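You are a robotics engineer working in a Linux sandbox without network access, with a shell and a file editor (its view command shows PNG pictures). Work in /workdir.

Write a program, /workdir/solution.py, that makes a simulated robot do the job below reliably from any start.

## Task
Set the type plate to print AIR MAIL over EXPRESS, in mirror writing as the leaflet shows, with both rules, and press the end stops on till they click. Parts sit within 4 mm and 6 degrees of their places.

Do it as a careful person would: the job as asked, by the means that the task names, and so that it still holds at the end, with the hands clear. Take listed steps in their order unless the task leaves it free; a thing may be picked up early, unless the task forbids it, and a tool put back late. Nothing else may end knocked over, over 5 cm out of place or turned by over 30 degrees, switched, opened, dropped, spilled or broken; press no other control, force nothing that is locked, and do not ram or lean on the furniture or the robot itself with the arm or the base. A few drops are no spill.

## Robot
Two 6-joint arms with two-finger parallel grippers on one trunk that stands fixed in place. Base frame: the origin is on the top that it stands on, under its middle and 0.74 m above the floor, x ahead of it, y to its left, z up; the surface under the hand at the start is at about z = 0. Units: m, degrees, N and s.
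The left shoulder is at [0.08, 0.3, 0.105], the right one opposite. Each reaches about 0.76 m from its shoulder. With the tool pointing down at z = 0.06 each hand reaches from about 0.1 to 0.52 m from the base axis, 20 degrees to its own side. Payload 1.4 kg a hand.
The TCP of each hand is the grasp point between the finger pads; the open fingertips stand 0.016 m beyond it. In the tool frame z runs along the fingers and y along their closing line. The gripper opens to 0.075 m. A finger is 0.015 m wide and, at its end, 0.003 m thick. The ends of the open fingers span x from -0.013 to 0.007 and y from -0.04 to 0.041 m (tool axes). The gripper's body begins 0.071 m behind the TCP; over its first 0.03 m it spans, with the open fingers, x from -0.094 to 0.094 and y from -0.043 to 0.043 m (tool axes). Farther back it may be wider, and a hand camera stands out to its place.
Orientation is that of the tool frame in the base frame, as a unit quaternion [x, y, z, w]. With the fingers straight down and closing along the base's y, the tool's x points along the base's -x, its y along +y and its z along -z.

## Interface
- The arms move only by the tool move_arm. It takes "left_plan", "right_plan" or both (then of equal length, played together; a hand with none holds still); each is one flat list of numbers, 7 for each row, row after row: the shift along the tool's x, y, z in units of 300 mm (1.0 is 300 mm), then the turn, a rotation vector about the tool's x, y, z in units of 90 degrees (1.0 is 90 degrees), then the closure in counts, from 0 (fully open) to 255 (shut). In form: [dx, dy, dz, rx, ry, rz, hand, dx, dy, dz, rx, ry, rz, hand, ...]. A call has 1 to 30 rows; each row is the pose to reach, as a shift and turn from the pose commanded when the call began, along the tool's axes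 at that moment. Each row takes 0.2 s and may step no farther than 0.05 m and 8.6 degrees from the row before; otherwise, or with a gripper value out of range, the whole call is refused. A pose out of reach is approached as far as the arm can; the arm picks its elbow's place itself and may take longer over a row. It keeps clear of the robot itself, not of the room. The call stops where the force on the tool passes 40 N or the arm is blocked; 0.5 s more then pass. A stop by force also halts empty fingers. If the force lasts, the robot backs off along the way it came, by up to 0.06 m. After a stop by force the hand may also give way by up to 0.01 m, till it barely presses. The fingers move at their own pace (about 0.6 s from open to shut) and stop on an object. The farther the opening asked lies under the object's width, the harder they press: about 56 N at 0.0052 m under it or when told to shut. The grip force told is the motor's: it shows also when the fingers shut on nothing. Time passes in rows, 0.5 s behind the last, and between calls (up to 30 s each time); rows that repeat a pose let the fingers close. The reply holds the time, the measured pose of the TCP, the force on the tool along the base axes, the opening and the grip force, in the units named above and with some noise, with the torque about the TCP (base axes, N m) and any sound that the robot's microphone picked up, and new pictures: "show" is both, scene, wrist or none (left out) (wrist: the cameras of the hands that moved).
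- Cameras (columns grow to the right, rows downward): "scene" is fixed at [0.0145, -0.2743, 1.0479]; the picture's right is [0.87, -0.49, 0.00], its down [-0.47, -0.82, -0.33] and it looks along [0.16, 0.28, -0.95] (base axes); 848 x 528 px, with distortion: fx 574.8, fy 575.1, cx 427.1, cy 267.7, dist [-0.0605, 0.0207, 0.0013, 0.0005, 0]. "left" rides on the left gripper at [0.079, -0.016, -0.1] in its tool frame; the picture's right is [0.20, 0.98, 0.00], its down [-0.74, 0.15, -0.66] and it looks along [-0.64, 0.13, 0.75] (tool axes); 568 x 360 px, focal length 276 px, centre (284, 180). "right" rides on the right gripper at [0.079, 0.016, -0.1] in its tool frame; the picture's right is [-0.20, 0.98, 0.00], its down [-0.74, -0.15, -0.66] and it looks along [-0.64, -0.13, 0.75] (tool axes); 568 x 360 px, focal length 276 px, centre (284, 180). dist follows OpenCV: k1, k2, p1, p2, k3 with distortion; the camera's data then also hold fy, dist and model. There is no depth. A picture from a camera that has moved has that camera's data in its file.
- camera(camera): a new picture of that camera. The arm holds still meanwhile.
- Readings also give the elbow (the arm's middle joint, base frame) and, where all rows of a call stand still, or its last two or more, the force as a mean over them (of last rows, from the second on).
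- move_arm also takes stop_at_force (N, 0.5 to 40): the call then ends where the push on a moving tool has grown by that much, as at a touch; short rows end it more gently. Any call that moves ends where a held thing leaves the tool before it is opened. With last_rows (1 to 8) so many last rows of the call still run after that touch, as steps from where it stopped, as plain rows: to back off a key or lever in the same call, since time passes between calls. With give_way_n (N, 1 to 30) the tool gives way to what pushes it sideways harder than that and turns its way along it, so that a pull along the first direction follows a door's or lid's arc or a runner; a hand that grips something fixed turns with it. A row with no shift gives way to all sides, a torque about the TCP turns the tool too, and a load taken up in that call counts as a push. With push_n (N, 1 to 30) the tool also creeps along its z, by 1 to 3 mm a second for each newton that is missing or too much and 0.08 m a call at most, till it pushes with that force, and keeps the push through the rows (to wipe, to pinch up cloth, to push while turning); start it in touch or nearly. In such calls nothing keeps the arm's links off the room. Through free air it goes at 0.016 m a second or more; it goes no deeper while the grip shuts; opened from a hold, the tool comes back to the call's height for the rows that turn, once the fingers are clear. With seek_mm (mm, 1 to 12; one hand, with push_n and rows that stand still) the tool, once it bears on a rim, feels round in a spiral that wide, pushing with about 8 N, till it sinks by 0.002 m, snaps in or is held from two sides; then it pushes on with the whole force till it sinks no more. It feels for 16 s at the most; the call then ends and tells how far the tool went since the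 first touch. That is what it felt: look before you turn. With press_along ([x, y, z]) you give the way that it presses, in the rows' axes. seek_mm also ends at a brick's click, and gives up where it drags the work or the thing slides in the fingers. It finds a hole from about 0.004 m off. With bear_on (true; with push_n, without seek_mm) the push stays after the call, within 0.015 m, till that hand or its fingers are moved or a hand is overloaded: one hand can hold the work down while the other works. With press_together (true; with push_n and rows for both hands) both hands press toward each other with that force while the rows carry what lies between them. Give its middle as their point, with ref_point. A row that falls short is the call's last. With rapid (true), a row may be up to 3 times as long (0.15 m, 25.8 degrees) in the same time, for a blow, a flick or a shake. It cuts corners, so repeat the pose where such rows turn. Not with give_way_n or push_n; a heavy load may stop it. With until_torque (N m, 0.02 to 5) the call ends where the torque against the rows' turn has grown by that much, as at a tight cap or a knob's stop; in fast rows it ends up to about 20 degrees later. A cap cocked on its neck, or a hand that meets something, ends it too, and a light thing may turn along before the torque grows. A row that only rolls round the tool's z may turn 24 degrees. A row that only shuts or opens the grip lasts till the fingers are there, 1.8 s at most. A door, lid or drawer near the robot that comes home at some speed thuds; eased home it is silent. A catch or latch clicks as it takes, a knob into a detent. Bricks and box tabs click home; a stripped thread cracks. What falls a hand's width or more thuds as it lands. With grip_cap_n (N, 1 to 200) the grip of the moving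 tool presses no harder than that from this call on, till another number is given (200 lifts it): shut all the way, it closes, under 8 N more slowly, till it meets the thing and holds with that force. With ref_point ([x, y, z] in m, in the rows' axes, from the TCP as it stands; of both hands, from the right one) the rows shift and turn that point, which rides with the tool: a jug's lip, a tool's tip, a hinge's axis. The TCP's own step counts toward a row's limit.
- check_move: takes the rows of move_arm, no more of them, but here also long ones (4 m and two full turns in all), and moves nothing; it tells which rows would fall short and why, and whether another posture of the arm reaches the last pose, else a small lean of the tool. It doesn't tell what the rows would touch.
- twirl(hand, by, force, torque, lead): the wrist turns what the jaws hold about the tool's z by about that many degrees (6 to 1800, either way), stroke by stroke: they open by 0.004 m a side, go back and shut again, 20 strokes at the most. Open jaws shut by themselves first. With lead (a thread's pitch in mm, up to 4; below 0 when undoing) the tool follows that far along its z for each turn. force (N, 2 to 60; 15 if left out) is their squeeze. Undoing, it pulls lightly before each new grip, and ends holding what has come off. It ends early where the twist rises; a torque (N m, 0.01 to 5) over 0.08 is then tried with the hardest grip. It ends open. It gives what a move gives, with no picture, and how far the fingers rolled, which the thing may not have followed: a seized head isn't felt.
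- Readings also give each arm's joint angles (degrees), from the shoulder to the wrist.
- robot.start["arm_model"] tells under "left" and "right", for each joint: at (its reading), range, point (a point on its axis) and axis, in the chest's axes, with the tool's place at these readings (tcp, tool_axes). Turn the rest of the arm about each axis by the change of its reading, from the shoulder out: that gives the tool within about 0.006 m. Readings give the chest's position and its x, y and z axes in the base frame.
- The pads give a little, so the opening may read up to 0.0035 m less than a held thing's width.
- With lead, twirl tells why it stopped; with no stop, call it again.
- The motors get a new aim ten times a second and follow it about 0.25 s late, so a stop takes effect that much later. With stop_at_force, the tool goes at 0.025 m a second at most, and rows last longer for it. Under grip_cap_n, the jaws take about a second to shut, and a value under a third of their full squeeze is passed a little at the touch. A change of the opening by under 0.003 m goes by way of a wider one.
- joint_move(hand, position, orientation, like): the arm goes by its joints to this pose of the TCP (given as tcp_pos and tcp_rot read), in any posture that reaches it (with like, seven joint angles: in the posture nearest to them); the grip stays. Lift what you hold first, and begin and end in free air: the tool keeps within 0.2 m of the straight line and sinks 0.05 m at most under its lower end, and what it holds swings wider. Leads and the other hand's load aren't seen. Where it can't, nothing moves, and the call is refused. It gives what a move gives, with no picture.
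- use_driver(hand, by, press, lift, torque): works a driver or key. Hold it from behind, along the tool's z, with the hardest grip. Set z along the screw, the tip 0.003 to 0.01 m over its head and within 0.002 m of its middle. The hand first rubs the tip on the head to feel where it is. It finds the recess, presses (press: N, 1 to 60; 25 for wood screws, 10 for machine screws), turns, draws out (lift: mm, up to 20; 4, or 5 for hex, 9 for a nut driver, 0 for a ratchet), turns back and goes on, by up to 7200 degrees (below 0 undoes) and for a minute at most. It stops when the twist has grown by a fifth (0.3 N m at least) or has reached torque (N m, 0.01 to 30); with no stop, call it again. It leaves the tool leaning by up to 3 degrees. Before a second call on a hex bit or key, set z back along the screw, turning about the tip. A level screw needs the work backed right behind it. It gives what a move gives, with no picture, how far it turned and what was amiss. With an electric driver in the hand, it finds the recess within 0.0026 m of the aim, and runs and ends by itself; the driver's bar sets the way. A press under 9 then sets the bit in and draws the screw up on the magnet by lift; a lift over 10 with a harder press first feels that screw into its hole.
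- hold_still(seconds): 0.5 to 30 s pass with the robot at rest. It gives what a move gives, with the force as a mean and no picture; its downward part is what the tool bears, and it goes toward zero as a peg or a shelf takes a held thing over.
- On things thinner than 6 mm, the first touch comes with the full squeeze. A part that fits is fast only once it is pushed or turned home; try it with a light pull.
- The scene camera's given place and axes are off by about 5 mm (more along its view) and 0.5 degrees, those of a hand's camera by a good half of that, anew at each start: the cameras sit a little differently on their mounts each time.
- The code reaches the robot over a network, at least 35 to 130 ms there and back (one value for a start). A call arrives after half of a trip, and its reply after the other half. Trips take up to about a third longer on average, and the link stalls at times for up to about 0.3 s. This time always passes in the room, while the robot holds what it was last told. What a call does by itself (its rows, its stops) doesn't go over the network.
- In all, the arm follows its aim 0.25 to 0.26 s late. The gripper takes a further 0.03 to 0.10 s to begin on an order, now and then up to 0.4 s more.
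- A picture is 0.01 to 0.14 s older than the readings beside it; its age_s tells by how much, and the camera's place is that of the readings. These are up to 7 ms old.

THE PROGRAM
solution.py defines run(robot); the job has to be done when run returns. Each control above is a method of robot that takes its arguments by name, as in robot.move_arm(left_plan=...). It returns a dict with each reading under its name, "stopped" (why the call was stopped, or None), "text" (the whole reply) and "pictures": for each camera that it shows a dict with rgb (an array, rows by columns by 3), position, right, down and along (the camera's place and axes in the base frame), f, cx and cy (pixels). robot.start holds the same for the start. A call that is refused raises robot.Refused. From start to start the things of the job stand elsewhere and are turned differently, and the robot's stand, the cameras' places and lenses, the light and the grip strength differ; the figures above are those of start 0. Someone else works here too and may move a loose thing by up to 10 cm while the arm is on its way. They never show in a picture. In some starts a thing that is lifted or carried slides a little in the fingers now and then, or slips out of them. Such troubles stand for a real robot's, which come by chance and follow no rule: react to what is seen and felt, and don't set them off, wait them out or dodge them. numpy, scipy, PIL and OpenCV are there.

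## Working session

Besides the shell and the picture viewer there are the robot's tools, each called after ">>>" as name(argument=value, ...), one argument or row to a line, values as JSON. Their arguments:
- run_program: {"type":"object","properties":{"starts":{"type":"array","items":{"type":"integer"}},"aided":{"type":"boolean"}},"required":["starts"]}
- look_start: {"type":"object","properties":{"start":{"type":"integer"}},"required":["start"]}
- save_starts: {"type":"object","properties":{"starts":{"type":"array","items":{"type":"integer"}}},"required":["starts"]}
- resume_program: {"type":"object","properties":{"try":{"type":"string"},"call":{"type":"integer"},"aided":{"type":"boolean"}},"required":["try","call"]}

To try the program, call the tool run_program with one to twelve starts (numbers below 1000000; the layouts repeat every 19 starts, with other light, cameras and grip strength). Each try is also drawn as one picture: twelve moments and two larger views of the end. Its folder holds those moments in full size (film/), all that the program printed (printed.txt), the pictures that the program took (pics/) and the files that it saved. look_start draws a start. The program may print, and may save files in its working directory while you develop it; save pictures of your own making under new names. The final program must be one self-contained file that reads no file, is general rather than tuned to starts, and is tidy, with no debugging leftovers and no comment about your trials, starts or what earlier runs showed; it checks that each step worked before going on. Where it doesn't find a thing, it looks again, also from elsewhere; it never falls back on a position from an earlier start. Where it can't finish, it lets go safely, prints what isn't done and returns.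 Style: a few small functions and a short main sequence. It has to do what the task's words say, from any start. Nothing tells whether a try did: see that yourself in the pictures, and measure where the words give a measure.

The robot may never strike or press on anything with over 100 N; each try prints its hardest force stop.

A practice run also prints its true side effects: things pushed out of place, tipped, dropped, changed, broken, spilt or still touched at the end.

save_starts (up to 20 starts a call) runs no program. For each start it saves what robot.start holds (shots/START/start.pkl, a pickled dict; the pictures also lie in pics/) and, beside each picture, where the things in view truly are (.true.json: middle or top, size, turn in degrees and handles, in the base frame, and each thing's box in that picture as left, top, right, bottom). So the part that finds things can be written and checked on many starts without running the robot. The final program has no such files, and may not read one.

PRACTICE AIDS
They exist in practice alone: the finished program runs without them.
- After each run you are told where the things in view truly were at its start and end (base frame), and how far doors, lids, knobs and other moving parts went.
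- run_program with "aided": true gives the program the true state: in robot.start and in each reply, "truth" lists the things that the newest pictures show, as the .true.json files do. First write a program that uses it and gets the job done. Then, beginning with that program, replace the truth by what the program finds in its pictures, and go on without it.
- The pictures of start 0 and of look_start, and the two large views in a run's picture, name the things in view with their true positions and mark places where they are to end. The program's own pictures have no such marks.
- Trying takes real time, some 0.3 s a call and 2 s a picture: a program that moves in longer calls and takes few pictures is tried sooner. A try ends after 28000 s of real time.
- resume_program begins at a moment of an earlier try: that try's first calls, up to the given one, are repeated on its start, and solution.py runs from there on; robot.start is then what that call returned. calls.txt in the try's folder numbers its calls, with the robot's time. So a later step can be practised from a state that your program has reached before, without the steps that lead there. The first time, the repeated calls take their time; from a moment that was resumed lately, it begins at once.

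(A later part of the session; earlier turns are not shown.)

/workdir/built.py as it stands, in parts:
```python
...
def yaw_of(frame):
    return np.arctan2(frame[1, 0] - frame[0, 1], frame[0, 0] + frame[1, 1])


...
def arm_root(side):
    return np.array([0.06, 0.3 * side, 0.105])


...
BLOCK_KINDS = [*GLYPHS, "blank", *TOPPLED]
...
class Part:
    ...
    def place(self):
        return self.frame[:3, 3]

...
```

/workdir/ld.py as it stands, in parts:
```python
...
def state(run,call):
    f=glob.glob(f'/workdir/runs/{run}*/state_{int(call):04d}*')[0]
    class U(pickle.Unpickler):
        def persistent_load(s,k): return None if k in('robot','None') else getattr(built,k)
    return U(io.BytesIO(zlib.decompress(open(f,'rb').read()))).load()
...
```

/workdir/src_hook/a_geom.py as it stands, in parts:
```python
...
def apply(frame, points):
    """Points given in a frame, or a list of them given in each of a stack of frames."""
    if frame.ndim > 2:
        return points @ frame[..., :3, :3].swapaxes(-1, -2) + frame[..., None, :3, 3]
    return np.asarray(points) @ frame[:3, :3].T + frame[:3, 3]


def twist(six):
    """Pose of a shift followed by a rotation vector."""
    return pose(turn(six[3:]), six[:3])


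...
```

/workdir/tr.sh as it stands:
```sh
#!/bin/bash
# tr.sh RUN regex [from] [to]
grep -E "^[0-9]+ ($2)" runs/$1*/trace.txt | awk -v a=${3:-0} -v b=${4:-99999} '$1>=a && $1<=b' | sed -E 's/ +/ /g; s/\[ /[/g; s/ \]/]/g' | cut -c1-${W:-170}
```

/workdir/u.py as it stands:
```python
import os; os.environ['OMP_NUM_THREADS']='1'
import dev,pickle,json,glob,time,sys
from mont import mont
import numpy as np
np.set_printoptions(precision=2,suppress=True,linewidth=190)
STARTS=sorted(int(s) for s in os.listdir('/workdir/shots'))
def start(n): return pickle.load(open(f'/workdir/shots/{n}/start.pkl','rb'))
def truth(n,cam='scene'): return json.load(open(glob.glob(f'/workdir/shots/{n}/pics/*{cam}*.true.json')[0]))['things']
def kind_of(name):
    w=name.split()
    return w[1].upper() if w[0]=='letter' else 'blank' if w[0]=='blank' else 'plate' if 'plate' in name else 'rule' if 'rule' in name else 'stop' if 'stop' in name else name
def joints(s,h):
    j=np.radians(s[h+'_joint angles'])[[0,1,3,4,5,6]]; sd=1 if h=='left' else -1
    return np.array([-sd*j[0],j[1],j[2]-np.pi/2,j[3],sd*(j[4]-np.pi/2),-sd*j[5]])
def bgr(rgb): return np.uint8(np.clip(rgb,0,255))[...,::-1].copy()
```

View /workdir/runs/078_start3014/film.png

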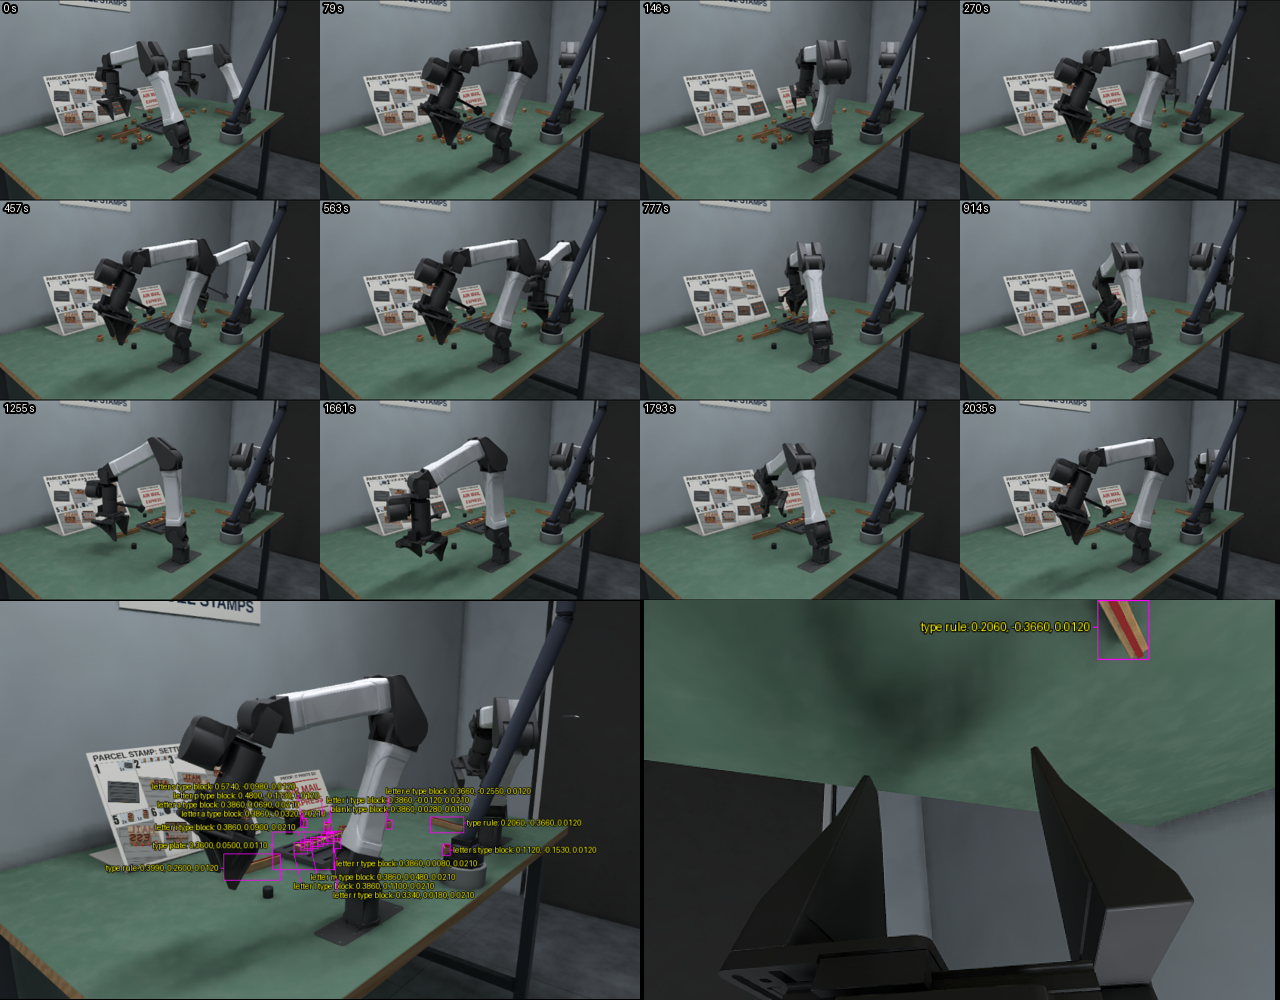

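```bash
cd /workdir && cat ld.py; cat tracer.py | head -70; W=260 ./tr.sh 078 ".*" 407 416; sed -n 296,312p runs/078*/calls.txt | tr '\n' ' '; grep -h "fall short\|out of reach" -r runs/0[0-5]*/printed.txt runs/0*/trace.txt 2>/dev/null | grep -v "^Setback\|setback" | cut -c1-420 | head -8
```

```text
from show import *
import io,zlib
def state(run,call):
    f=glob.glob(f'/workdir/runs/{run}*/state_{int(call):04d}*')[0]
    class U(pickle.Unpickler):
        def persistent_load(s,k): return None if k in('robot','None') else getattr(built,k)
    return U(io.BytesIO(zlib.decompress(open(f,'rb').read()))).load()
def mapim(b,m):
    v=View(m,camera_pose(m),white_balance(m)); p=Plan(v,AREA_CENTRE,AREA_HALF,CELL,0.); im=bgr(p.rgb)
    for g,c in ((b.table_room,(0,255,255)),(b.tall_room,(0,0,255))): cv2.drawContours(im,cv2.findContours(np.uint8(g<0),1,1)[0],-1,c,1)
    return im,lambda q: tuple(np.int32((np.asarray(q)[:2]-p.origin)/p.step).tolist())
def upright(im,S=2): return cv2.resize(cv2.rotate(im[::-1].copy(),cv2.ROTATE_90_COUNTERCLOCKWISE),None,fx=S,fy=S)
def loadpic(f):
    m=json.load(open(f[:-4]+'.json')); m['rgb']=cv2.imread(f)[...,::-1].copy(); return m
import os as _os; _os.environ['OMP_NUM_THREADS']='1'
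import pickle as _pk, time as _tm, numpy as _np
_np.set_printoptions(precision=1,suppress=True,linewidth=200)
_U=_np.r_[[1000]*3,[57.296]*3]; _log=open('log.pkl','wb'); _txt=open('trace.txt','w'); _n=[0]
def _f(x):
    if isinstance(x,_np.ndarray) and x.shape==(6,): return str(x*_U)
    if isinstance(x,_np.ndarray) and x.shape==(4,4): return f'({x[0,3]:.3f},{x[1,3]:.3f},{_np.degrees(yaw_of(x)):.0f})'
    if isinstance(x,float): return f'{x:.2f}'
    c=type(x).__name__
    if c=='Setter': return x.name[0].upper()+f" t={x.reply['time_s']:.1f}"
    if c=='Part': return x.kind+_f(x.frame)
    if c=='Bench': return f"plate {_f(x.plate)} "+' '.join(_f(p) for p in sorted(x.parts,key=lambda p:p.kind))
    if c=='Move': return f"{x.part.kind} cost {x.cost:.2f} {x.arm.name} {_f(x.frame)} lean {_np.degrees(_np.arccos(-x.grip.tool[2,2]))*_np.sign(x.grip.tool[2,0]*-1+1e-9):.0f} w {x.grip.width*1000:.0f} mid {_np.abs(x.grip.middle).max()*1000:.0f} skew {x.skew*57.3:.0f} {x.use} spot {None if x.use=='set' else _f(x.goal)}"
    return str(x)
def trace(tag,*a):
    print(_n[0],tag,*[_f(x) for x in a],file=_txt,flush=True)
    e=dict(tag=tag,n=_n[0]); _n[0]+=1
    if a and type(a[0]).__name__=='Setter':
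        s=a[0]; e.update(h=s.name,pic={k:v for k,v in s.picture.items() if k!='rgb'} if s.picture else None,tool=s.tool,mount=s.mount,gains=s.gains,plate=s.bench.plate,opening=s.read('opening'),set=[(p.kind,p.frame) for p in s.bench.placed],joints=s.joints,cal=s.calibration.state)
        if s.held: e.update(H=s.hold,kind=s.held.kind,grasp=s.grasp)
        for x in a:
            if type(x).__name__=='Part': e.update(frame=x.frame,kind=x.kind)
    if a and type(a[0]).__name__=='Bench': e.update(tall=_np.int16(a[0].tall_room*1000),free=_np.int16(a[0].free_room*1000),plate=a[0].plate,parts=[(p.kind,p.frame) for p in a[0].parts])
    _pk.dump(e,_log); _log.flush()
import io as _io; _say=open('texts.txt','w')
class _Count:
    def __init__(s,r): s._r=r; s.start=r.start; s.Refused=r.Refused; s.n=0
    def __getattr__(s,k):
        f=getattr(s._r,k)
        def g(**a):
            s.n+=1; r=f(**a)
            print(s.n,f'#{_n[0]}',k,' | '.join(l for l in r['text'].split('\n') if not l.startswith(('left_','right_','chest'))),file=_say,flush=True); return r
        return g
class _P(_pk.Pickler):
    def persistent_id(s,o):
        if isinstance(o,_Count): return 'robot'
        if isinstance(o,type) and o.__module__==__name__: return o.__name__
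        if isinstance(o,_np.ndarray) and o.dtype==_np.uint8 and o.ndim==3: return 'None'
def _save(job,tag):
    import zlib; b=_io.BytesIO(); _P(b).dump(job); open(f'state_{job.robot.n:04d}_{tag}.z','wb').write(zlib.compress(b.getvalue()))
def _load(text,robot):
    import zlib,base64
    class U(_pk.Unpickler):
        def persistent_load(s,k): return robot if k=='robot' else None if k=='None' else globals()[k]
    job=U(_io.BytesIO(zlib.decompress(base64.b64decode(text)))).load()
    for a in job.arms: a.picture=None; a.__dict__.setdefault('widest',1.309)
    job.bench.__dict__.setdefault('dropped',False)
    for i,p in enumerate(sorted(job.bench.parts,key=lambda p:getattr(p,'since',0))): p.since=i-1000
    return job
407 plate L t=1023.9 71 0.96 0.86 [0.3 -0.5 -0. -0. -0.1 0.]
408 slide L t=1023.9 [-0.1 0.2 -1.1 -0.1 -0.1 -0.2] [-1.2, 0.3, 0.4]
409 sits L t=1027.7 X 45 0.80 [2.2 0.1 0. 0. 0. 0.1]
410 move P cost 0.01 left (0.421,0.399,25) lean 15 w 28 mid 3 skew 0 set spot None
411 part L t=1035.5 P(0.416,0.397,25) 56 1.00 [-0.8 0.7 0.6 1.2 -0.7 -1.9]
412 part L t=1037.4 P(0.415,0.397,22) 51 0.93 [0.5 0.8 -0.4 -0.2 -0.8 -0.6]
413 part L t=1038.8 P(0.415,0.398,22) 45 0.83 [0.6 1.4 -0.1 0.4 -1. 0.9]
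414 grasp L t=1038.8 [0.2 0. 0.1 0. -0.2 0.]
415 grip L t=1040.7 -1.00
416 held L t=1042.3 [18, 19, 4, 0, 4, 0, 7] 0.67 [0.8 0.1 1.2 -0.1 0.1 0.]
296 791.3 s move_arm 297 792.3 s move_arm 298 793.7 s move_arm 299 795.0 s move_arm 300 797.2 s move_arm 301 801.0 s move_arm 302 801.2 s check_move 303 801.3 s check_move 304 803.7 s move_arm 305 804.5 s joint_move 306 805.5 s move_arm 307 808.1 s move_arm 308 808.2 s camera 309 814.6 s check_move 310 814.8 s check_move 311 817.2 s move_arm 312 818.0 s joint_move left hand would fall short: row 2, 3 (row 2: the arm would meet the robot's body; short by 0.035 m and 0.0 degrees; no clear posture reaches the last pose from here)
2 [106.  96.  60.] [0.1069, 0.0959, 0.0854] None ['stopped', 'text', 'time_s', 'left hand out of reach, approached as far as the arm can', "left joints allow a turn about the tool's z of", 'chest position', 'chest axes', 'pictures']
3 [106. 130.  30.] [0.107, 0.0959, 0.0855] None ['stopped', 'text', 'time_s', 'left hand out of reach, approached as far as the arm can', "left joints allow a turn about the tool's z of", 'chest position', 'chest axes', 'pictures']
6 [ 500. -100.  150.] [0.3566, 0.0454, 0.15] None ['stopped', 'text', 'time_s', 'left hand out of reach, approached as far as the arm can', "left joints allow a turn about the tool's z of", 'chest position', 'chest axes', 'pictures']
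{'stopped': None, 'text': 'left hand would fall short: row 2 (row 2: joint 4 at its end (1 is at the shoulder); short by 0.348 m and 0.0 degrees; no clear posture reaches the last pose from here)', 'left hand would fall short': 'row 2 (row 2: joint 4 at its end (1 is at the shoulder); short by 0.348 m and 0.0 degrees; no clear posture reaches the last pose from here)', 'pictures': {}}
right hand would fall short: row 9, 10, 11, 12, 13, 14, 15, 16, 17, 18, 19, 20, 21, 22, 23, 24, 25, 26, 27, 28, 29, 30 (row 9: the arm would meet the robot's body; short by 0.005 m and 0.0 degrees; no clear posture reaches the last pose from here)
```

```bash
cd /workdir && cat src/b_kin.py; ls -la --time-style=full-iso runs/078*/state_0037* runs/078*/state_0443* runs/078*/trace.txt runs/078*/solution.py runs/077_start30{12,14,23}/{solution.py,calls.txt} | cut -c30-; ls runs/078*/pics | wc -l
```

```text
# ---------------------------------------------------------------- arm kinematics

SIDES = {"left": 1, "right": -1}
TOOL_AXES = np.array([[0.0, 0, 1], [0, 1, 0], [-1, 0, 0]])
UPPER_ARM, FOREARM, WRIST_LINK = 0.264, np.array([0.245, 0, 0.06]), 0.074
TOOL_OFFSET = np.array([0.1663, 0, -0.044])
JOINT_AXES = np.eye(3)[[2, 1, 1, 1, 2, 0]]
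JOINT_LOW = np.radians([-145, -85, -72, -86, -85, -115])
JOINT_HIGH = np.radians([145, 115, 82, 86, 85, 115])


def arm_root(side):
    return np.array([0.06, 0.3 * side, 0.105])


def link_frames(side, joints):
    """Frames of the six links, then that of the TCP."""
    offsets = [arm_root(side), (0.02, 0, 0), (0, 0, UPPER_ARM), FOREARM, (WRIST_LINK, 0, 0), (0, 0, 0)]
    frames = [np.eye(4)]
    for offset, axis, angle in zip(offsets, JOINT_AXES, joints):
        frames.append(frames[-1] @ pose(turn(axis * angle), offset))
    return frames[1:] + [frames[-1] @ pose(TOOL_AXES, TOOL_OFFSET)]


def forward(side, joints):
    return link_frames(side, joints)[-1]


def inverse(side, tools):
    """Elbow-up joint angles for one tool pose or a stack of them; the elbow is straight where it is too far."""
    axes = tools[..., :3, :3] @ TOOL_AXES.T
    wrist = tools[..., :3, 3] - axes @ TOOL_OFFSET - arm_root(side)
    swing = np.arctan2(wrist[..., 1], wrist[..., 0])
    cos, sin = np.cos(swing)[..., None], np.sin(swing)[..., None]
    ahead = cos * axes[..., 0, :] + sin * axes[..., 1, :]
    across = cos * axes[..., 1, :] - sin * axes[..., 0, :]
    pitch = np.arctan2(-axes[..., 2, 0], ahead[..., 0])
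    out = np.hypot(wrist[..., 0], wrist[..., 1]) - 0.02 - WRIST_LINK * np.cos(pitch)
    up = wrist[..., 2] + WRIST_LINK * np.sin(pitch)
    forearm = np.linalg.norm(FOREARM)
    bend = np.arccos(np.clip((out ** 2 + up ** 2 - UPPER_ARM ** 2 - forearm ** 2) / (2 * UPPER_ARM * forearm), -1, 1))
    shoulder = np.arctan2(out, up) - np.arctan2(forearm * np.sin(bend), UPPER_ARM + forearm * np.cos(bend))
    elbow = bend - np.arctan2(FOREARM[0], FOREARM[2])
    return np.stack([swing, shoulder, elbow, pitch - shoulder - elbow, np.arcsin(np.clip(across[..., 0], -1, 1)),
                     np.arctan2(-across[..., 2], across[..., 1])], -1)


def joint_room(joints):
    """Angle left to the nearest joint limit; negative beyond it."""
    return np.minimum(joints - JOINT_LOW, JOINT_HIGH - joints).min(-1)


def tool_pose(place, heading, lean=0.0, roll=0.0):
    """Fingers down with the camera looking toward heading, leant forward and then rolled sideways."""
    return pose(turn(UP * heading) @ turn((0, -lean, 0)) @ turn((roll, 0, 0)) @ np.diag([-1.0, 1, -1]), place)
36 1970-01-01 00:00:00.000000000 +0000 runs/077_start3012/calls.txt
25 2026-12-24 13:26:21.117946215 +0000 runs/077_start3012/solution.py
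62 1970-01-01 00:00:00.000000000 +0000 runs/077_start3014/calls.txt
25 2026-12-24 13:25:54.074033696 +0000 runs/077_start3014/solution.py
89 1970-01-01 00:00:00.000000000 +0000 runs/077_start3023/calls.txt
25 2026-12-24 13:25:56.030395401 +0000 runs/077_start3023/solution.py
17 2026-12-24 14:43:19.079405763 +0000 runs/078_start3014/solution.py
90 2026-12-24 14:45:53.511140563 +0000 runs/078_start3014/state_0037_A.z
56 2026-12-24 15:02:10.919187290 +0000 runs/078_start3014/state_0443_R.z
92 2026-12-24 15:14:02.080391465 +0000 runs/078_start3014/trace.txt
716
```

```bash
cd /workdir && awk '$1>=300 && $1<=313' runs/078*/texts.txt | cut -c1-330; echo; grep -n "out of reach" runs/078*/texts.txt | cut -c1-300 | tail -8; tail -2 runs/078*/texts.txt | cut -c1-400; grep -h "out of reach" runs/0[5-7][0-7]*/texts.txt | cut -c1-260 | head -20; python3 - <<'E'
from ld import *
np.set_printoptions(precision=2,suppress=True,linewidth=200)
for c in (37,101,256,298,425,443):
    j=state('078',c)
    print(c,'plate',j.bench.plate[:3,3]*1000)
    for a in j.arms: print('  ',a.name,a.calibration.state[:3]*1000,np.degrees(a.calibration.state[3:12]),np.degrees(a.joints))
j=state('078',425)
for p in j.bench.parts:
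    if p.evidence is not None:
        e=p.evidence.max(1); o=np.argsort(-e)[:3]
        print(p.kind,p.place[:2],p.seen_close,[(BLOCK_KINDS[k],round(float(e[k]),3)) for k in o])
E
```

```text
300 #269 move_arm time_s: 797.2 | left joints allow a turn about the tool's z of: [120.0, -130.0]
301 #269 move_arm time_s: 801.0 | left joints allow a turn about the tool's z of: [130.0, -120.0]
302 #269 check_move right hand would fall short: row 3, 4, 5 (row 3: the arm would meet the robot's body; short by 0.028 m and 7.0 degrees; another posture of the arm reaches the last pose)
303 #269 check_move every row is in reach
304 #269 move_arm time_s: 803.7 | right hand out of reach, approached as far as the arm can: row 9 (row 9: the arm would meet the robot's body; short by 0.015 m and 4.0 degrees) | right joints allow a turn about the tool's z of: [140.0, -130.0]
305 #271 joint_move time_s: 804.5
306 #271 move_arm time_s: 805.5 | right joints allow a turn about the tool's z of: [130.0, -130.0]
307 #271 move_arm time_s: 808.1 | right joints allow a turn about the tool's z of: [140.0, -110.0]
308 #271 camera taken
309 #273 check_move right hand would fall short: row 4, 5, 6, 7 (row 4: the arm would meet the robot's body; short by 0.06 m and 15.0 degrees; another posture of the arm reaches the last pose)
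310 #273 check_move every row is in reach
311 #273 move_arm time_s: 817.2 | right hand out of reach, approached as far as the arm can: row 9 (row 9: the arm would meet the robot's body; short by 0.015 m and 4.0 degrees) | right joints allow a turn about the tool's z of: [140.0, -120.0]
312 #275 joint_move time_s: 818.0
313 #275 move_arm time_s: 819.0 | right joints allow a turn about the tool's z of: [140.0, -130.0]

538:538 #446 move_arm time_s: 1344.0 | right hand out of reach, approached as far as the arm can: row 1 (row 1: the arm would meet the robot's body; short by 0.015 m and 3.0 degrees) | right joints allow a turn about the tool's z of: [140.0, -120.0]
540:540 #447 move_arm time_s: 1345.7 | right hand out of reach, approached as far as the arm can: row 1 (row 1: the arm would meet the robot's body; short by 0.017 m and 3.0 degrees) | right joints allow a turn about the tool's z of: [140.0, -120.0]
588:588 #449 move_arm time_s: 1517.4 | right hand out of reach, approached as far as the arm can: row 11 (row 11: the arm would meet the robot's body; short by 0.011 m and 3.0 degrees) | right joints allow a turn about the tool's z of: [0.0, -100.0]
639:639 #450 move_arm time_s: 1689.8 | right hand out of reach, approached as far as the arm can: row 6 (row 6: the arm would meet the robot's body; short by 0.024 m and 6.0 degrees) | right joints allow a turn about the tool's z of: [140.0, -110.0]
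641:641 #451 move_arm time_s: 1691.5 | right hand out of reach, approached as far as the arm can: row 1 (row 1: the arm would meet the robot's body; short by 0.005 m and 2.0 degrees) | right joints allow a turn about the tool's z of: [0.0, -110.0]
643:643 #452 move_arm time_s: 1693.1 | right hand out of reach, approached as far as the arm can: row 1 (row 1: the arm would meet the robot's body; short by 0.009 m and 1.0 degrees) | right joints allow a turn about the tool's z of: [0.0, -110.0]
646:646 #453 move_arm time_s: 1697.3 | right hand out of reach, approached as far as the arm can: row 4 (row 4: the arm would meet the robot's body; short by 0.023 m and 1.0 degrees) | right joints allow a turn about the tool's z of: [0.0, -90.0]
735:735 #455 move_arm time_s: 2028.3 | right hand out of reach, approached as far as the arm can: row 7 (row 7: the arm would meet the robot's body; short by 0.024 m and 6.0 degrees) | right joints allow a turn about the tool's z of: [130.0, -120.0]
734 #455 move_arm time_s: 2026.3 | left joints allow a turn about the tool's z of: [130.0, -120.0]
735 #455 move_arm time_s: 2028.3 | right hand out of reach, approached as far as the arm can: row 7 (row 7: the arm would meet the robot's body; short by 0.024 m and 6.0 degrees) | right joints allow a turn about the tool's z of: [130.0, -120.0]
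164 #93 move_arm time_s: 569.6 | left hand out of reach, approached as far as the arm can: row 2 (row 2: the arm is stretched; short by 0.01 m and 0.0 degrees) | left joints allow a turn about the tool's z of: [120.0, -110.0]
166 #94 move_arm time_s: 571.6 | left hand out of reach, approached as far as the arm can: row 2 (row 2: the arm is stretched; short by 0.01 m and 0.0 degrees) | left joints allow a turn about the tool's z of: [120.0, -110.0]
219 #118 move_arm time_s: 710.5 | left hand out of reach, approached as far as the arm can: row 2 (row 2: the arm is stretched; short by 0.01 m and 0.0 degrees) | left joints allow a turn about the tool's z of: [100.0, 0.0]
221 #119 move_arm time_s: 712.4 | left hand out of reach, approached as far as the arm can: row 2 (row 2: the arm is stretched; short by 0.008 m and 0.0 degrees) | left joints allow a turn about the tool's z of: [10.0, 0.0]
657 #554 move_arm time_s: 1530.2 | left hand out of reach, approached as far as the arm can: row 3 (row 3: the arm is stretched; short by 0.01 m and 0.0 degrees) | left joints allow a turn about the tool's z of: [10.0, -100.0]
659 #555 move_arm time_s: 1532.3 | left hand out of reach, approached as far as the arm can: row 3 (row 3: the arm is stretched; short by 0.01 m and 0.0 degrees) | left joints allow a turn about the tool's z of: [10.0, -10.0]
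680 #569 move_arm time_s: 1579.5 | left hand out of reach, approached as far as the arm can: row 4 (row 4: the arm is stretched; short by 0.008 m and 0.0 degrees) | left joints allow a turn about the tool's z of: [0.0, -10.0]
682 #570 move_arm time_s: 1581.5 | left hand out of reach, approached as far as the arm can: row 2 (row 2: the arm is stretched; short by 0.01 m and 0.0 degrees) | left joints allow a turn about the tool's z of: [10.0, -10.0]
59 #42 move_arm time_s: 296.4 | left hand out of reach, approached as far as the arm can: row 2 (row 2: the arm is stretched; short by 0.01 m and 0.0 degrees) | left joints allow a turn about the tool's z of: [130.0, -110.0]
61 #43 move_arm time_s: 298.3 | left hand out of reach, approached as far as the arm can: row 2 (row 2: the arm is stretched; short by 0.005 m and 0.0 degrees) | left joints allow a turn about the tool's z of: [130.0, -110.0]
88 #59 move_arm time_s: 359.3 | left hand out of reach, approached as far as the arm can: row 2 (row 2: the arm is stretched; short by 0.005 m and 0.0 degrees) | left joints allow a turn about the tool's z of: [0.0, -90.0]
90 #60 move_arm time_s: 361.2 | left hand out of reach, approached as far as the arm can: row 2 (row 2: the arm is stretched; short by 0.009 m and 0.0 degrees) | left joints allow a turn about the tool's z of: [0.0, -90.0]
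111 #74 move_arm time_s: 405.2 | left hand out of reach, approached as far as the arm can: row 2 (row 2: the arm is stretched; short by 0.008 m and 0.0 degrees) | left joints allow a turn about the tool's z of: [110.0, 0.0]
113 #75 move_arm time_s: 407.2 | left hand out of reach, approached as far as the arm can: row 2 (row 2: the arm is stretched; short by 0.009 m and 0.0 degrees) | left joints allow a turn about the tool's z of: [110.0, 0.0]
640 #752 move_arm time_s: 1143.5 | left hand out of reach, approached as far as the arm can: row 4 (row 4: the arm is stretched; short by 0.008 m and 0.0 degrees) | left joints allow a turn about the tool's z of: [0.0, -100.0]
642 #753 move_arm time_s: 1145.2 | left hand out of reach, approached as far as the arm can: row 1 (row 1: the arm is stretched; short by 0.007 m and 0.0 degrees) | left joints allow a turn about the tool's z of: [0.0, -100.0]
412 #560 move_arm time_s: 721.2 | right hand out of reach, approached as far as the arm can: row 3 (row 3: the arm is stretched; short by 0.009 m and 0.0 degrees) | right joints allow a turn about the tool's z of: [0.0, 0.0]
414 #561 move_arm time_s: 723.1 | right hand out of reach, approached as far as the arm can: row 2 (row 2: the arm is stretched; short by 0.009 m and 0.0 degrees) | right joints allow a turn about the tool's z of: [0.0, 0.0]
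37 plate [372.97  58.96   0.  ]
   left [ -1.65 -14.15   0.67] [ 0.31 -0.48  1.22  2.86  0.76 -0.82 -0.71 -0.2   3.43] [ 69.48 -20.65  29.55  56.25   0.76  -4.53]
   right [33.76 -8.49  2.32] [-0.07  0.18  1.77  1.03  0.31  0.25  2.48  0.22 -4.45] [ 53.81  28.71 -13.6   57.65  -9.4   41.14]
101 plate [372.81  59.12   0.  ]
   left [ -1.96 -19.39   0.69] [-0.05 -0.42  1.37  3.22  0.92 -0.6  -0.37  0.09  3.98] [ 68.7  -20.28  28.56  56.07   0.83  -5.11]
   right [33.76 -8.49  2.32] [-0.07  0.18  1.77  1.03  0.31  0.25  2.48  0.22 -4.45] [-90.52 -27.12  32.02  57.01   5.11  -7.19]
256 plate [372.13  58.1    0.  ]
   left [ -1.41 -21.23  -1.46] [ 0.09 -0.63  1.48  3.57  0.83 -0.66 -0.15 -0.18  4.39] [ 67.69 -19.08  27.89  55.77   1.82  -6.06]
   right [ 41.56 -16.63  -3.85] [-0.04 -0.08  2.78  2.03 -0.09 -0.5   3.87 -0.15 -2.38] [ 45.04  37.49 -22.89  60.45  11.71 -42.66]
298 plate [372.23  57.62   0.  ]
   left [ -1.89 -23.14  -1.53] [ 0.2  -0.47  1.6   3.72  0.47 -0.47 -0.3  -0.18  4.66] [-34.33  27.1   -6.42  61.32 -12.56  49.1 ]
   right [ 41.56 -16.63  -3.85] [-0.04 -0.08  2.78  2.03 -0.09 -0.5   3.87 -0.15 -2.38] [-95.78 -27.74  32.12  57.49   6.48 -12.19]
425 plate [372.15  58.09   0.  ]
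   left [ -2.55 -26.99  -4.11] [ 0.22 -0.58  1.87  4.1   0.51 -0.77  0.27 -0.31  5.32] [-43.48  20.4    4.97  47.03 -18.5   37.75]
   right [ 44.48 -20.83  -4.55] [-0.48 -0.3   2.94  2.32 -0.17 -0.2   3.38  0.23 -1.84] [-98.01 -27.68  32.41  58.23   6.99 -14.44]
443 plate [371.83  58.22   0.  ]
   left [ -2.55 -27.6   -4.32] [ 0.18 -0.65  1.92  4.14  0.64 -0.91  0.37 -0.31  5.42] [-45.03  24.64  -1.59  57.06 -10.86  38.38]
   right [ 44.48 -20.83  -4.55] [-0.48 -0.3   2.94  2.32 -0.17 -0.2   3.38  0.23 -1.84] [-98.01 -27.68  32.41  58.23   6.99 -14.44]
P [0.42 0.4 ] True [('P', 3.617), ('R', 3.593), ('S', 3.553)]
T [ 0.38 -0.17] True [('T', 1.271), ('I', 1.214), ('A', 1.176)]
P [ 0.51 -0.1 ] True [('P', 1.724), ('R', 1.654), ('M', 1.606)]
S [ 0.6  -0.07] False [('S', 0.492), ('E', 0.472), ('I', 0.465)]
S [ 0.1 -0.1] False [('S', 0.096), ('A', 0.095), ('E', 0.095)]
N [ 0.44 -0.11] True [('N', 0.119), ('M', 0.117), ('R', 0.116)]
S [ 0.15 -0.17] True [('S', 0.222), ('E', 0.207), ('R', 0.204)]
```

```bash
cd /workdir && cat show.py | head -30; python3 - <<'E'
from ld import *
np.set_printoptions(precision=2,suppress=True,linewidth=200)
for f in sorted(glob.glob('runs/078*/state_*')):
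    c=int(f.split('state_')[1][:4]); j=state('078',c)
    s=''
    for p in j.bench.parts:
        if p.evidence is not None and np.linalg.norm(p.place[:2]-[.42,.4])<.05:
            e=p.evidence.max(1); o=np.argsort(-e)[:3]
            s+=f"{p.kind} {p.place[:2]*1000} {p.seen_close} {[(BLOCK_KINDS[k],round(float(e[k]),3),int(p.evidence[k].argmax()*5)) for k in o]}"
    print(c,f"{np.degrees(yaw_of(j.bench.plate)):.1f}",s)
E
W=600 ./tr.sh 078 survey | head -8; awk '$1>=425 && $1<=432' runs/078*/texts.txt | cut -c1-100; ls runs/078*/pics | grep png | sed -n 395,420p | tr '\n' ' '
```

```text
from u import *
import cv2
_B=dev.module('z')
from built import *
import built
built.trace=lambda *a:None
U=np.r_[[1/MM]*3,[1/DEG]*3]
def rdir(n): return glob.glob(f'/workdir/runs/{n}*')[0]
def LOG(n):
    d=rdir(n); f=open(d+'/log.pkl','rb'); L=[]
    while True:
        try: L.append(pickle.load(f))
        except Exception: break
    if isinstance(L[0],list): return L[0]
    idx={}
    for j in sorted(glob.glob(d+'/pics/*.json')):
        if 'true' in j: continue
        m=json.load(open(j))
        if 'position' in m: idx[tuple(np.round(list(m['position'])+list(m['right'])+[m.get('age_s',0)],4))]=j[:-5]+'.png'
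    for e in L:
        if e.get('pic'): p=e['pic']; e['file']=idx.get(tuple(np.round(list(p['position'])+list(p['right'])+[p.get('age_s',0)],4)))
    return L
def pic(e):
    if 'rgb' in e['pic']: return e['pic']
    return dict(e['pic'],rgb=cv2.imread(e['file'])[...,::-1])
def vw(e): T=e['tool']; return View(pic(e),T@e['mount'],e['gains']).without([apply(T,b) for b in hand_bodies(e['opening'])],3)
def draw(v,F,E,im,S,reach=2):
    e,n,t,f=find_edges(v,F,E,reach); p=v.project(apply(F,e[:,:3]))
    for a,b,nn,ff in zip(p,t,n,f): cv2.circle(im,tuple(np.round((a+.5)*S-.5).astype(int).tolist()),2 if S>2 else 1,(0,255,0) if ff and abs((a-b)@nn)<.9 else (255,0,255),-1)
def bench_of(e):
37 -83.7 P [423. 403.] False [('P', 1.298, 25), ('S', 1.286, 30), ('A', 1.282, 220)]
45 -83.7 P [423. 403.] False [('P', 1.462, 25), ('S', 1.448, 30), ('A', 1.443, 220)]
65 -83.7 P [423. 403.] False [('P', 1.787, 25), ('S', 1.77, 30), ('A', 1.764, 220)]
79 -83.7 P [424. 403.] False [('P', 1.948, 25), ('S', 1.931, 30), ('A', 1.924, 220)]
92 -83.7 P [424. 403.] False [('P', 1.948, 25), ('S', 1.931, 30), ('A', 1.924, 220)]
101 -83.7 P [423. 403.] False [('P', 2.112, 25), ('S', 2.093, 30), ('A', 2.085, 220)]
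122 -83.8 P [424. 403.] False [('P', 2.273, 25), ('S', 2.253, 30), ('A', 2.245, 220)]
132 -83.8 P [423. 403.] False [('P', 2.437, 25), ('S', 2.415, 30), ('A', 2.406, 220)]
145 -83.8 P [423. 403.] False [('P', 2.437, 25), ('S', 2.415, 30), ('A', 2.406, 220)]
166 -83.8 P [423. 403.] False [('P', 2.437, 25), ('S', 2.415, 30), ('A', 2.406, 220)]
178 -83.8 P [423. 403.] False [('P', 2.762, 25), ('S', 2.737, 30), ('A', 2.727, 220)]
217 -83.8 P [421. 399.] True [('P', 3.617, 25), ('R', 3.593, 20), ('S', 3.553, 30)]
235 -83.7 P [421. 399.] True [('P', 3.617, 25), ('R', 3.593, 20), ('S', 3.553, 30)]
256 -83.7 P [421. 399.] True [('P', 3.617, 25), ('R', 3.593, 20), ('S', 3.553, 30)]
277 -83.8 P [421. 399.] True [('P', 3.617, 25), ('R', 3.593, 20), ('S', 3.553, 30)]
298 -83.8 P [421. 399.] True [('P', 3.617, 25), ('R', 3.593, 20), ('S', 3.553, 30)]
308 -83.8 P [421. 399.] True [('P', 3.617, 25), ('R', 3.593, 20), ('S', 3.553, 30)]
315 -83.8 P [421. 399.] True [('P', 3.617, 25), ('R', 3.593, 20), ('S', 3.553, 30)]
328 -83.8 P [421. 399.] True [('P', 3.617, 25), ('R', 3.593, 20), ('S', 3.553, 30)]
349 -83.8 P [421. 399.] True [('P', 3.617, 25), ('R', 3.593, 20), ('S', 3.553, 30)]
369 -83.9 P [421. 399.] True [('P', 3.617, 25), ('R', 3.593, 20), ('S', 3.553, 30)]
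384 -83.9 P [421. 399.] True [('P', 3.617, 25), ('R', 3.593, 20), ('S', 3.553, 30)]
406 -84.0 P [421. 399.] True [('P', 3.617, 25), ('R', 3.593, 20), ('S', 3.553, 30)]
425 -83.9 P [421. 399.] True [('P', 3.617, 25), ('R', 3.593, 20), ('S', 3.553, 30)]
443 -83.9 
0 survey plate None A(0.098,-0.104,15) A(0.339,0.262,-115) A(0.271,0.311,65) E(0.476,0.151,-145) E(0.437,0.242,-135) I(0.377,0.221,15) I(0.267,0.265,15) L(0.167,-0.300,85) P(0.424,0.403,25) R(0.332,0.347,65) S(0.341,-0.198,60) T(0.250,-0.322,40) T(0.554,-0.055,50) blank(0.310,-0.270,15) blank(0.460,0.047,75) stop(0.522,0.024,0) stop(0.502,0.046,0) stop(0.258,0.360,0)
1 survey plate None A(0.098,-0.104,15) A(0.270,0.311,65) E(0.476,0.151,-145) E(0.437,0.242,-135) E(0.456,-0.068,-140) I(0.377,0.221,15) I(0.267,0.265,15) L(0.167,-0.300,85) P(0.339,0.261,35) P(0.423,0.403,25) R(0.331,0.348,70) S(0.341,-0.198,60) T(0.553,-0.055,50) blank(0.247,-0.321,60) blank(0.302,-0.265,15) blank(0.461,0.046,70) stop(0.522,0.024,0) stop(0.502,0.046,0) stop(0.244,0.372,0)
2 survey plate None A(0.098,-0.104,15) A(0.271,0.311,65) E(0.476,0.151,-145) E(0.437,0.242,-135) E(0.456,-0.068,-140) E(0.385,0.350,-5) I(0.377,0.221,15) I(0.267,0.265,15) L(0.167,-0.300,85) P(0.339,0.261,35) P(0.423,0.403,25) R(0.334,0.349,65) S(0.341,-0.198,60) T(0.553,-0.055,50) blank(0.246,-0.322,60) blank(0.306,-0.264,15) blank(0.461,0.046,70) blank(0.210,-0.310,80) stop(0.522,0.024,0) stop(0.502,0.046,0) stop(0.262,0.366,0)
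3 survey plate None A(0.098,-0.104,15) A(0.270,0.311,65) E(0.476,0.151,-145) E(0.437,0.242,-135) E(0.456,-0.068,-140) E(0.385,0.350,-5) I(0.377,0.221,15) I(0.267,0.265,15) L(0.167,-0.300,85) P(0.340,0.260,35) P(0.424,0.403,25) R(0.333,0.346,65) T(0.344,-0.203,45) T(0.553,-0.055,50) T(0.426,-0.197,25) T(0.340,-0.127,45) blank(0.247,-0.321,75) blank(0.310,-0.271,15) blank(0.461,0.046,70) blank(0.210,-0.310,80) stop(0.522,0.024,0) stop(0.502,0.046,0) stop(0.244,0.372,0)
4 survey plate None A(0.098,-0.104,15) A(0.339,0.262,-120) A(0.270,0.311,65) E(0.476,0.151,-145) E(0.437,0.242,-135) E(0.456,-0.068,-140) E(0.385,0.350,-5) I(0.377,0.220,15) I(0.267,0.265,15) L(0.167,-0.300,85) P(0.423,0.403,25) R(0.333,0.346,65) T(0.341,-0.199,45) T(0.553,-0.055,50) T(0.427,-0.198,25) T(0.337,-0.125,50) blank(0.223,-0.319,75) blank(0.310,-0.271,15) blank(0.461,0.046,70) blank(0.210,-0.310,80) stop(0.522,0.024,0) stop(0.502,0.046,0) stop(0.244,0.372,0)
10 survey plate (0.374,0.058,-84) A(0.098,-0.105,15) A(0.339,0.262,-120) A(0.271,0.311,65) E(0.476,0.151,-145) E(0.437,0.242,-135) E(0.456,-0.068,-140) E(0.385,0.350,-5) I(0.377,0.220,15) I(0.267,0.265,15) L(0.167,-0.300,85) P(0.423,0.403,25) R(0.333,0.346,65) T(0.341,-0.199,45) T(0.553,-0.055,50) T(0.427,-0.198,25) T(0.337,-0.125,50) blank(0.224,-0.319,75) blank(0.309,-0.270,15) blank(0.210,-0.310,80) blank(0.247,-0.321,75) stop(0.522,0.024,0) stop(0.502,0.046,0) stop(0.244,0.372,0)
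11 survey plate (0.374,0.058,-84) A(0.097,-0.104,15) A(0.339,0.262,-120) A(0.271,0.311,65) E(0.476,0.151,-145) E(0.437,0.242,-135) E(0.456,-0.068,-140) E(0.385,0.350,-5) I(0.377,0.220,15) I(0.267,0.265,15) L(0.172,-0.301,85) P(0.423,0.403,25) R(0.333,0.346,65) T(0.341,-0.199,45) T(0.553,-0.055,50) T(0.427,-0.198,25) T(0.337,-0.125,50) blank(0.245,-0.319,75) blank(0.310,-0.270,15) blank(0.210,-0.310,80) blank(0.247,-0.321,75) stop(0.522,0.024,0) stop(0.502,0.046,0) stop(0.244,0.372,0)
12 survey plate (0.374,0.058,-84) A(0.097,-0.103,15) A(0.339,0.262,-120) A(0.271,0.311,65) E(0.476,0.151,-145) E(0.437,0.242,-135) E(0.456,-0.068,-140) E(0.385,0.350,-5) I(0.377,0.220,15) I(0.267,0.265,15) L(0.172,-0.301,85) P(0.423,0.403,25) R(0.333,0.346,65) T(0.341,-0.199,45) T(0.553,-0.055,50) T(0.427,-0.198,25) T(0.337,-0.125,50) blank(0.251,-0.322,75) blank(0.310,-0.271,15) blank(0.223,-0.313,80) blank(0.247,-0.321,75) stop(0.522,0.024,0) stop(0.502,0.046,0)
425 #409 move_arm time_s: 1027.7 | left joints allow a turn about the tool's z of: [80.0, -160.0]
426 #411 check_move every row is in reach
427 #411 check_move every row is in reach
428 #411 move_arm time_s: 1029.4 | left joints allow a turn about the tool's z of: [80.0, -160.0]
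429 #411 move_arm time_s: 1035.5 | left joints allow a turn about the tool's z of: [130.0, -110.0]
430 #412 move_arm time_s: 1037.4 | left joints allow a turn about the tool's z of: [130.0, -110.0]
431 #413 move_arm time_s: 1038.8 | left joints allow a turn about the tool's z of: [130.0, -110.0]
432 #415 move_arm time_s: 1040.7 | left joints allow a turn about the tool's z of: [130.0, -110.0]
```

```bash
cd /workdir; grep -n "arm_root\|polar(\|post_distances\|tucked_pose\|arm_balls" src/*.py | cut -c1-190; cat src/a_geom.py | grep -n "^def \|return" | head -60; python3 - <<'E'
from ld import *
np.set_printoptions(precision=0,suppress=True,linewidth=200)
for d in sorted(glob.glob('runs/06[12]*')+glob.glob('runs/07[38]*')):
    fs=sorted(glob.glob(d+'/state_*'))
    if not fs: continue
    out=[]
    for f in (fs[0],fs[-1]):
        j=state(d[5:],int(f.split('state_')[1][:4]))
        out+=[(apply(twist(a.calibration.state[:6]),arm_root(a.side))-arm_root(a.side))*1000 for a in j.arms]
    print(d[5:],*out)
E
```

```text
src/b_kin.py:12:def arm_root(side):
src/b_kin.py:18:    offsets = [arm_root(side), (0.02, 0, 0), (0, 0, UPPER_ARM), FOREARM, (WRIST_LINK, 0, 0), (0, 0, 0)]
src/b_kin.py:32:    wrist = tools[..., :3, 3] - axes @ TOOL_OFFSET - arm_root(side)
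src/d_shapes.py:213:    spine = [arm_root(side) - 0.08 * UP, frames[1][:3, 3], frames[2][:3, 3], apply(frames[2], (0.05, 0, 0.055)),
src/h_bench.py:129:        boxes += [(shift(*arm_root(side)[:2]), ARM_FOOT) for side in SIDES.values()]
src/i_plan.py:101:def arm_balls(side, tools, joints):
src/i_plan.py:106:    forearm = wrist + (arm_root(side) - wrist) * [[0.2, 0.2, 0], [0.4, 0.4, 0]]
src/i_plan.py:116:def post_distances(side, points):
src/i_plan.py:118:    posts = (arm_root(side), 0), (np.zeros(3), 0), (arm_root(-side), 30 * MM)
src/i_plan.py:126:    posts = post_distances(arm.side, apply(tools, POST_POINTS * [1, -arm.side, 1])) - POST_DISTANCES
src/i_plan.py:127:    points, radii = arm_balls(arm.side, tools, joints)
src/i_plan.py:130:        posts = np.concatenate([posts, post_distances(arm.side, load) - 55 * MM], -1)
src/i_plan.py:132:    overhang = np.minimum(radii - map_value(bench.table_room, points), post_distances(arm.side, points) + radii - TUCKED_REACH)
src/i_plan.py:244:    return np.min([np.linalg.norm((points - arm_root(arm.side))[..., :2], axis=-1) for arm in arms], 0)
src/i_plan.py:267:    headings = polar(arm.side, shift(*point))[0] + np.radians(range(-80, 81, 10))
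src/i_plan.py:284:def polar(side, tool):
src/i_plan.py:286:    out = tool[:3, 3] - arm_root(side)
src/i_plan.py:292:def from_polar(side, numbers):
src/i_plan.py:294:    place = arm_root(side) * [1, 1, 0] + [radius * np.cos(swing), radius * np.sin(swing), height]
src/i_plan.py:305:        poses += [from_polar(arm.side, a + change * (k + 1) / count) for k in range(count)]
src/i_plan.py:314:    first, last = polar(arm.side, arm.tool), polar(arm.side, goal)
src/i_plan.py:327:    swing = polar(arm.side, shift(*point))[0]
src/i_plan.py:340:    tools = np.array([from_polar(arm.side, [arm.side * other, 0.36, 0.14, 0, 0, 10 * DEG, 0]) for other in swings])
src/i_plan.py:344:def tucked_pose(side, swing):
src/i_plan.py:345:    return from_polar(side, [swing, 0.225, 0.14, 0, 0, -25 * DEG, 0])
src/i_plan.py:351:    tools = np.array([tucked_pose(arm.side, swing) for swing in swings])
src/i_plan.py:352:    room = board_room(bench, *arm_balls(arm.side, tools, inverse(arm.side, tools)))
src/j_hand.py:60:        swing = max(polar(self.side, self.tool)[0] * self.side, -50 * DEG)
src/j_hand.py:61:        self.travel(tucked_pose(self.side, swing * self.side), look=False)
src/j_hand.py:63:            self.travel(tucked_pose(self.side, parking_swing(self, self.bench, self.widest)), look=False)
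src/j_hand.py:76:        nearer = shift(*unit((arm_root(self.side) - tool[:3, 3]) * [1, 1, 0]) * 4 * MM) @ tool
src/k_job.py:37:            arm.move(tucked_pose(arm.side, arm.joints[0]))
src/k_job.py:61:        return sorted(self.arms, key=lambda arm: np.linalg.norm(arm_root(arm.side) - point))
19:def turn(vector):
21:    return cv2.Rodrigues(np.asarray(vector, float))[0]
24:def turn_vector(rotation):
25:    return Rotation.from_matrix(rotation).as_rotvec()
28:def pose(rotation=np.eye(3), place=(0, 0, 0)):
31:    return out
34:def shift(x=0.0, y=0.0, z=0.0):
35:    return pose(place=(x, y, z))
38:def flat_pose(x, y, yaw, z=0.0):
39:    return pose(turn(UP * yaw), (x, y, z))
42:def raised(frames, height):
43:    return shift(z=height) @ frames
46:def levelled(frame, z=0.0):
47:    return flat_pose(*frame[:2, 3], yaw_of(frame), z)
50:def inv(frame):
51:    return pose(frame[:3, :3].T, -frame[:3, :3].T @ frame[:3, 3])
54:def apply(frame, points):
57:        return points @ frame[..., :3, :3].swapaxes(-1, -2) + frame[..., None, :3, 3]
58:    return np.asarray(points) @ frame[:3, :3].T + frame[:3, 3]
61:def twist(six):
63:    return pose(turn(six[3:]), six[:3])
66:def untwist(frame):
67:    return np.concatenate([frame[:3, 3], turn_vector(frame[:3, :3])])
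70:def yaw_of(frame):
71:    return np.arctan2(frame[1, 0] - frame[0, 1], frame[0, 0] + frame[1, 1])
74:def wrap(angle, period=2 * np.pi):
75:    return (angle + period / 2) % period - period / 2
78:def unit(vectors):
79:    return vectors / (np.linalg.norm(vectors, axis=-1, keepdims=True) + 1e-12)
82:def box_distance(points, frame, hull):
84:    return np.linalg.norm(np.maximum(np.maximum(local - hull.max(0), hull.min(0) - local), 0), axis=-1)
87:def blend(a, b, share):
90:    return pose(rotation, a[:3, 3] + share * (b[:3, 3] - a[:3, 3]))
061_start304 [-2.  2.  1.] [-15.   0.  -0.] [-2.  1. -0.] [-15.   1.   3.]
061_start305 [10. -9.  2.] [-16.  -8.   0.] [ 12. -11.  -2.] [-17. -10.   2.]
061_start306 [1. 1. 1.] [ 7. -0.  1.] [2. 1. 2.] [10. -0. -0.]
061_start307 [ 4.  0. -0.] [10.  2.  1.] [ 4. -1.  0.] [9. 5. 1.]
061_start308 [-3.  5. -0.] [15.  6.  2.] [-0. 10. -1.] [18.  7. -1.]
061_start309 [-16.   4.  -0.] [-17.   1.  -1.] [-18.   3.   0.] [-14.  -1.   2.]
061_start310 [-3.  6. -2.] [13.  2.  2.] [-3.  6. -2.] [18.  1.  0.]
061_start311 [ 2. -0.  0.] [ 4. -4.  1.] [ 1. -0.  2.] [ 2. -3. -1.]
061_start312 [ 8. -4.  1.] [-3.  1.  1.] [ 8. -5.  1.] [-5.  1.  1.]
061_start313 [-4. -3.  1.] [-5.  1. -1.] [-4.  2.  1.] [-6.  1.  0.]
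062_start314 [6. 1. 1.] [12.  3.  1.] [7. 0. 1.] [13.  3. -1.]
062_start315 [ 2.  5. -1.] [9. 4. 1.] [2. 7. 0.] [11.  5.  2.]
062_start316 [4. 1. 0.] [9. 2. 2.] [ 1. -3. -1.] [11.  1. -0.]
062_start317 [-6.  2.  1.] [-16.  -0.   0.] [ 2.  5. -1.] [-16.   0.   1.]
062_start318 [-2. -4. -1.] [ 2. -1.  1.] [-2. -4. -1.] [ 4. -4.  1.]
062_start319 [-2.  1.  1.] [20.  0.  1.] [-2.  2.  3.] [23.  6. -4.]
062_start320 [13. -2.  2.] [16.  5.  4.] [15. -4. -4.] [19.  4. -0.]
062_start321 [-11.   2.  -1.] [ 7. -2.  1.] [-16.   3.   0.] [10. -0. -2.]
062_start322 [4. 1. 1.] [-1.  1.  1.] [ 5.  1. -2.] [ 2. -4.  1.]
073_start2026 [1. 4. 1.] [9. 6. 2.] [-1.  1.  1.] [11.  5.  0.]
073_start2033 [-2.  6.  1.] [-10.   4.   0.] [-1.  6.  1.] [-12.   7.   3.]
073_start2046 [-7. -9.  2.] [-16.  -7.  -2.] [-3. -9.  0.] [-19.  -9.   1.]
073_start2075 [  9. -17.   0.] [ 19. -18.   2.] [ 10. -18.  -2.] [ 24. -21.   0.]
073_start2082 [ 5.  4. -1.] [15.  5.  2.] [ 5.  4. -1.] [17.  5.  1.]
073_start400 [ -2. -18.   0.] [-12. -11.   1.] [  0. -19.  -1.] [ -7. -21.   1.]
078_start3014 [ -9. -14.   3.] [43. -6.  2.] [-14. -26.  -3.] [ 59. -16.  -2.]
```

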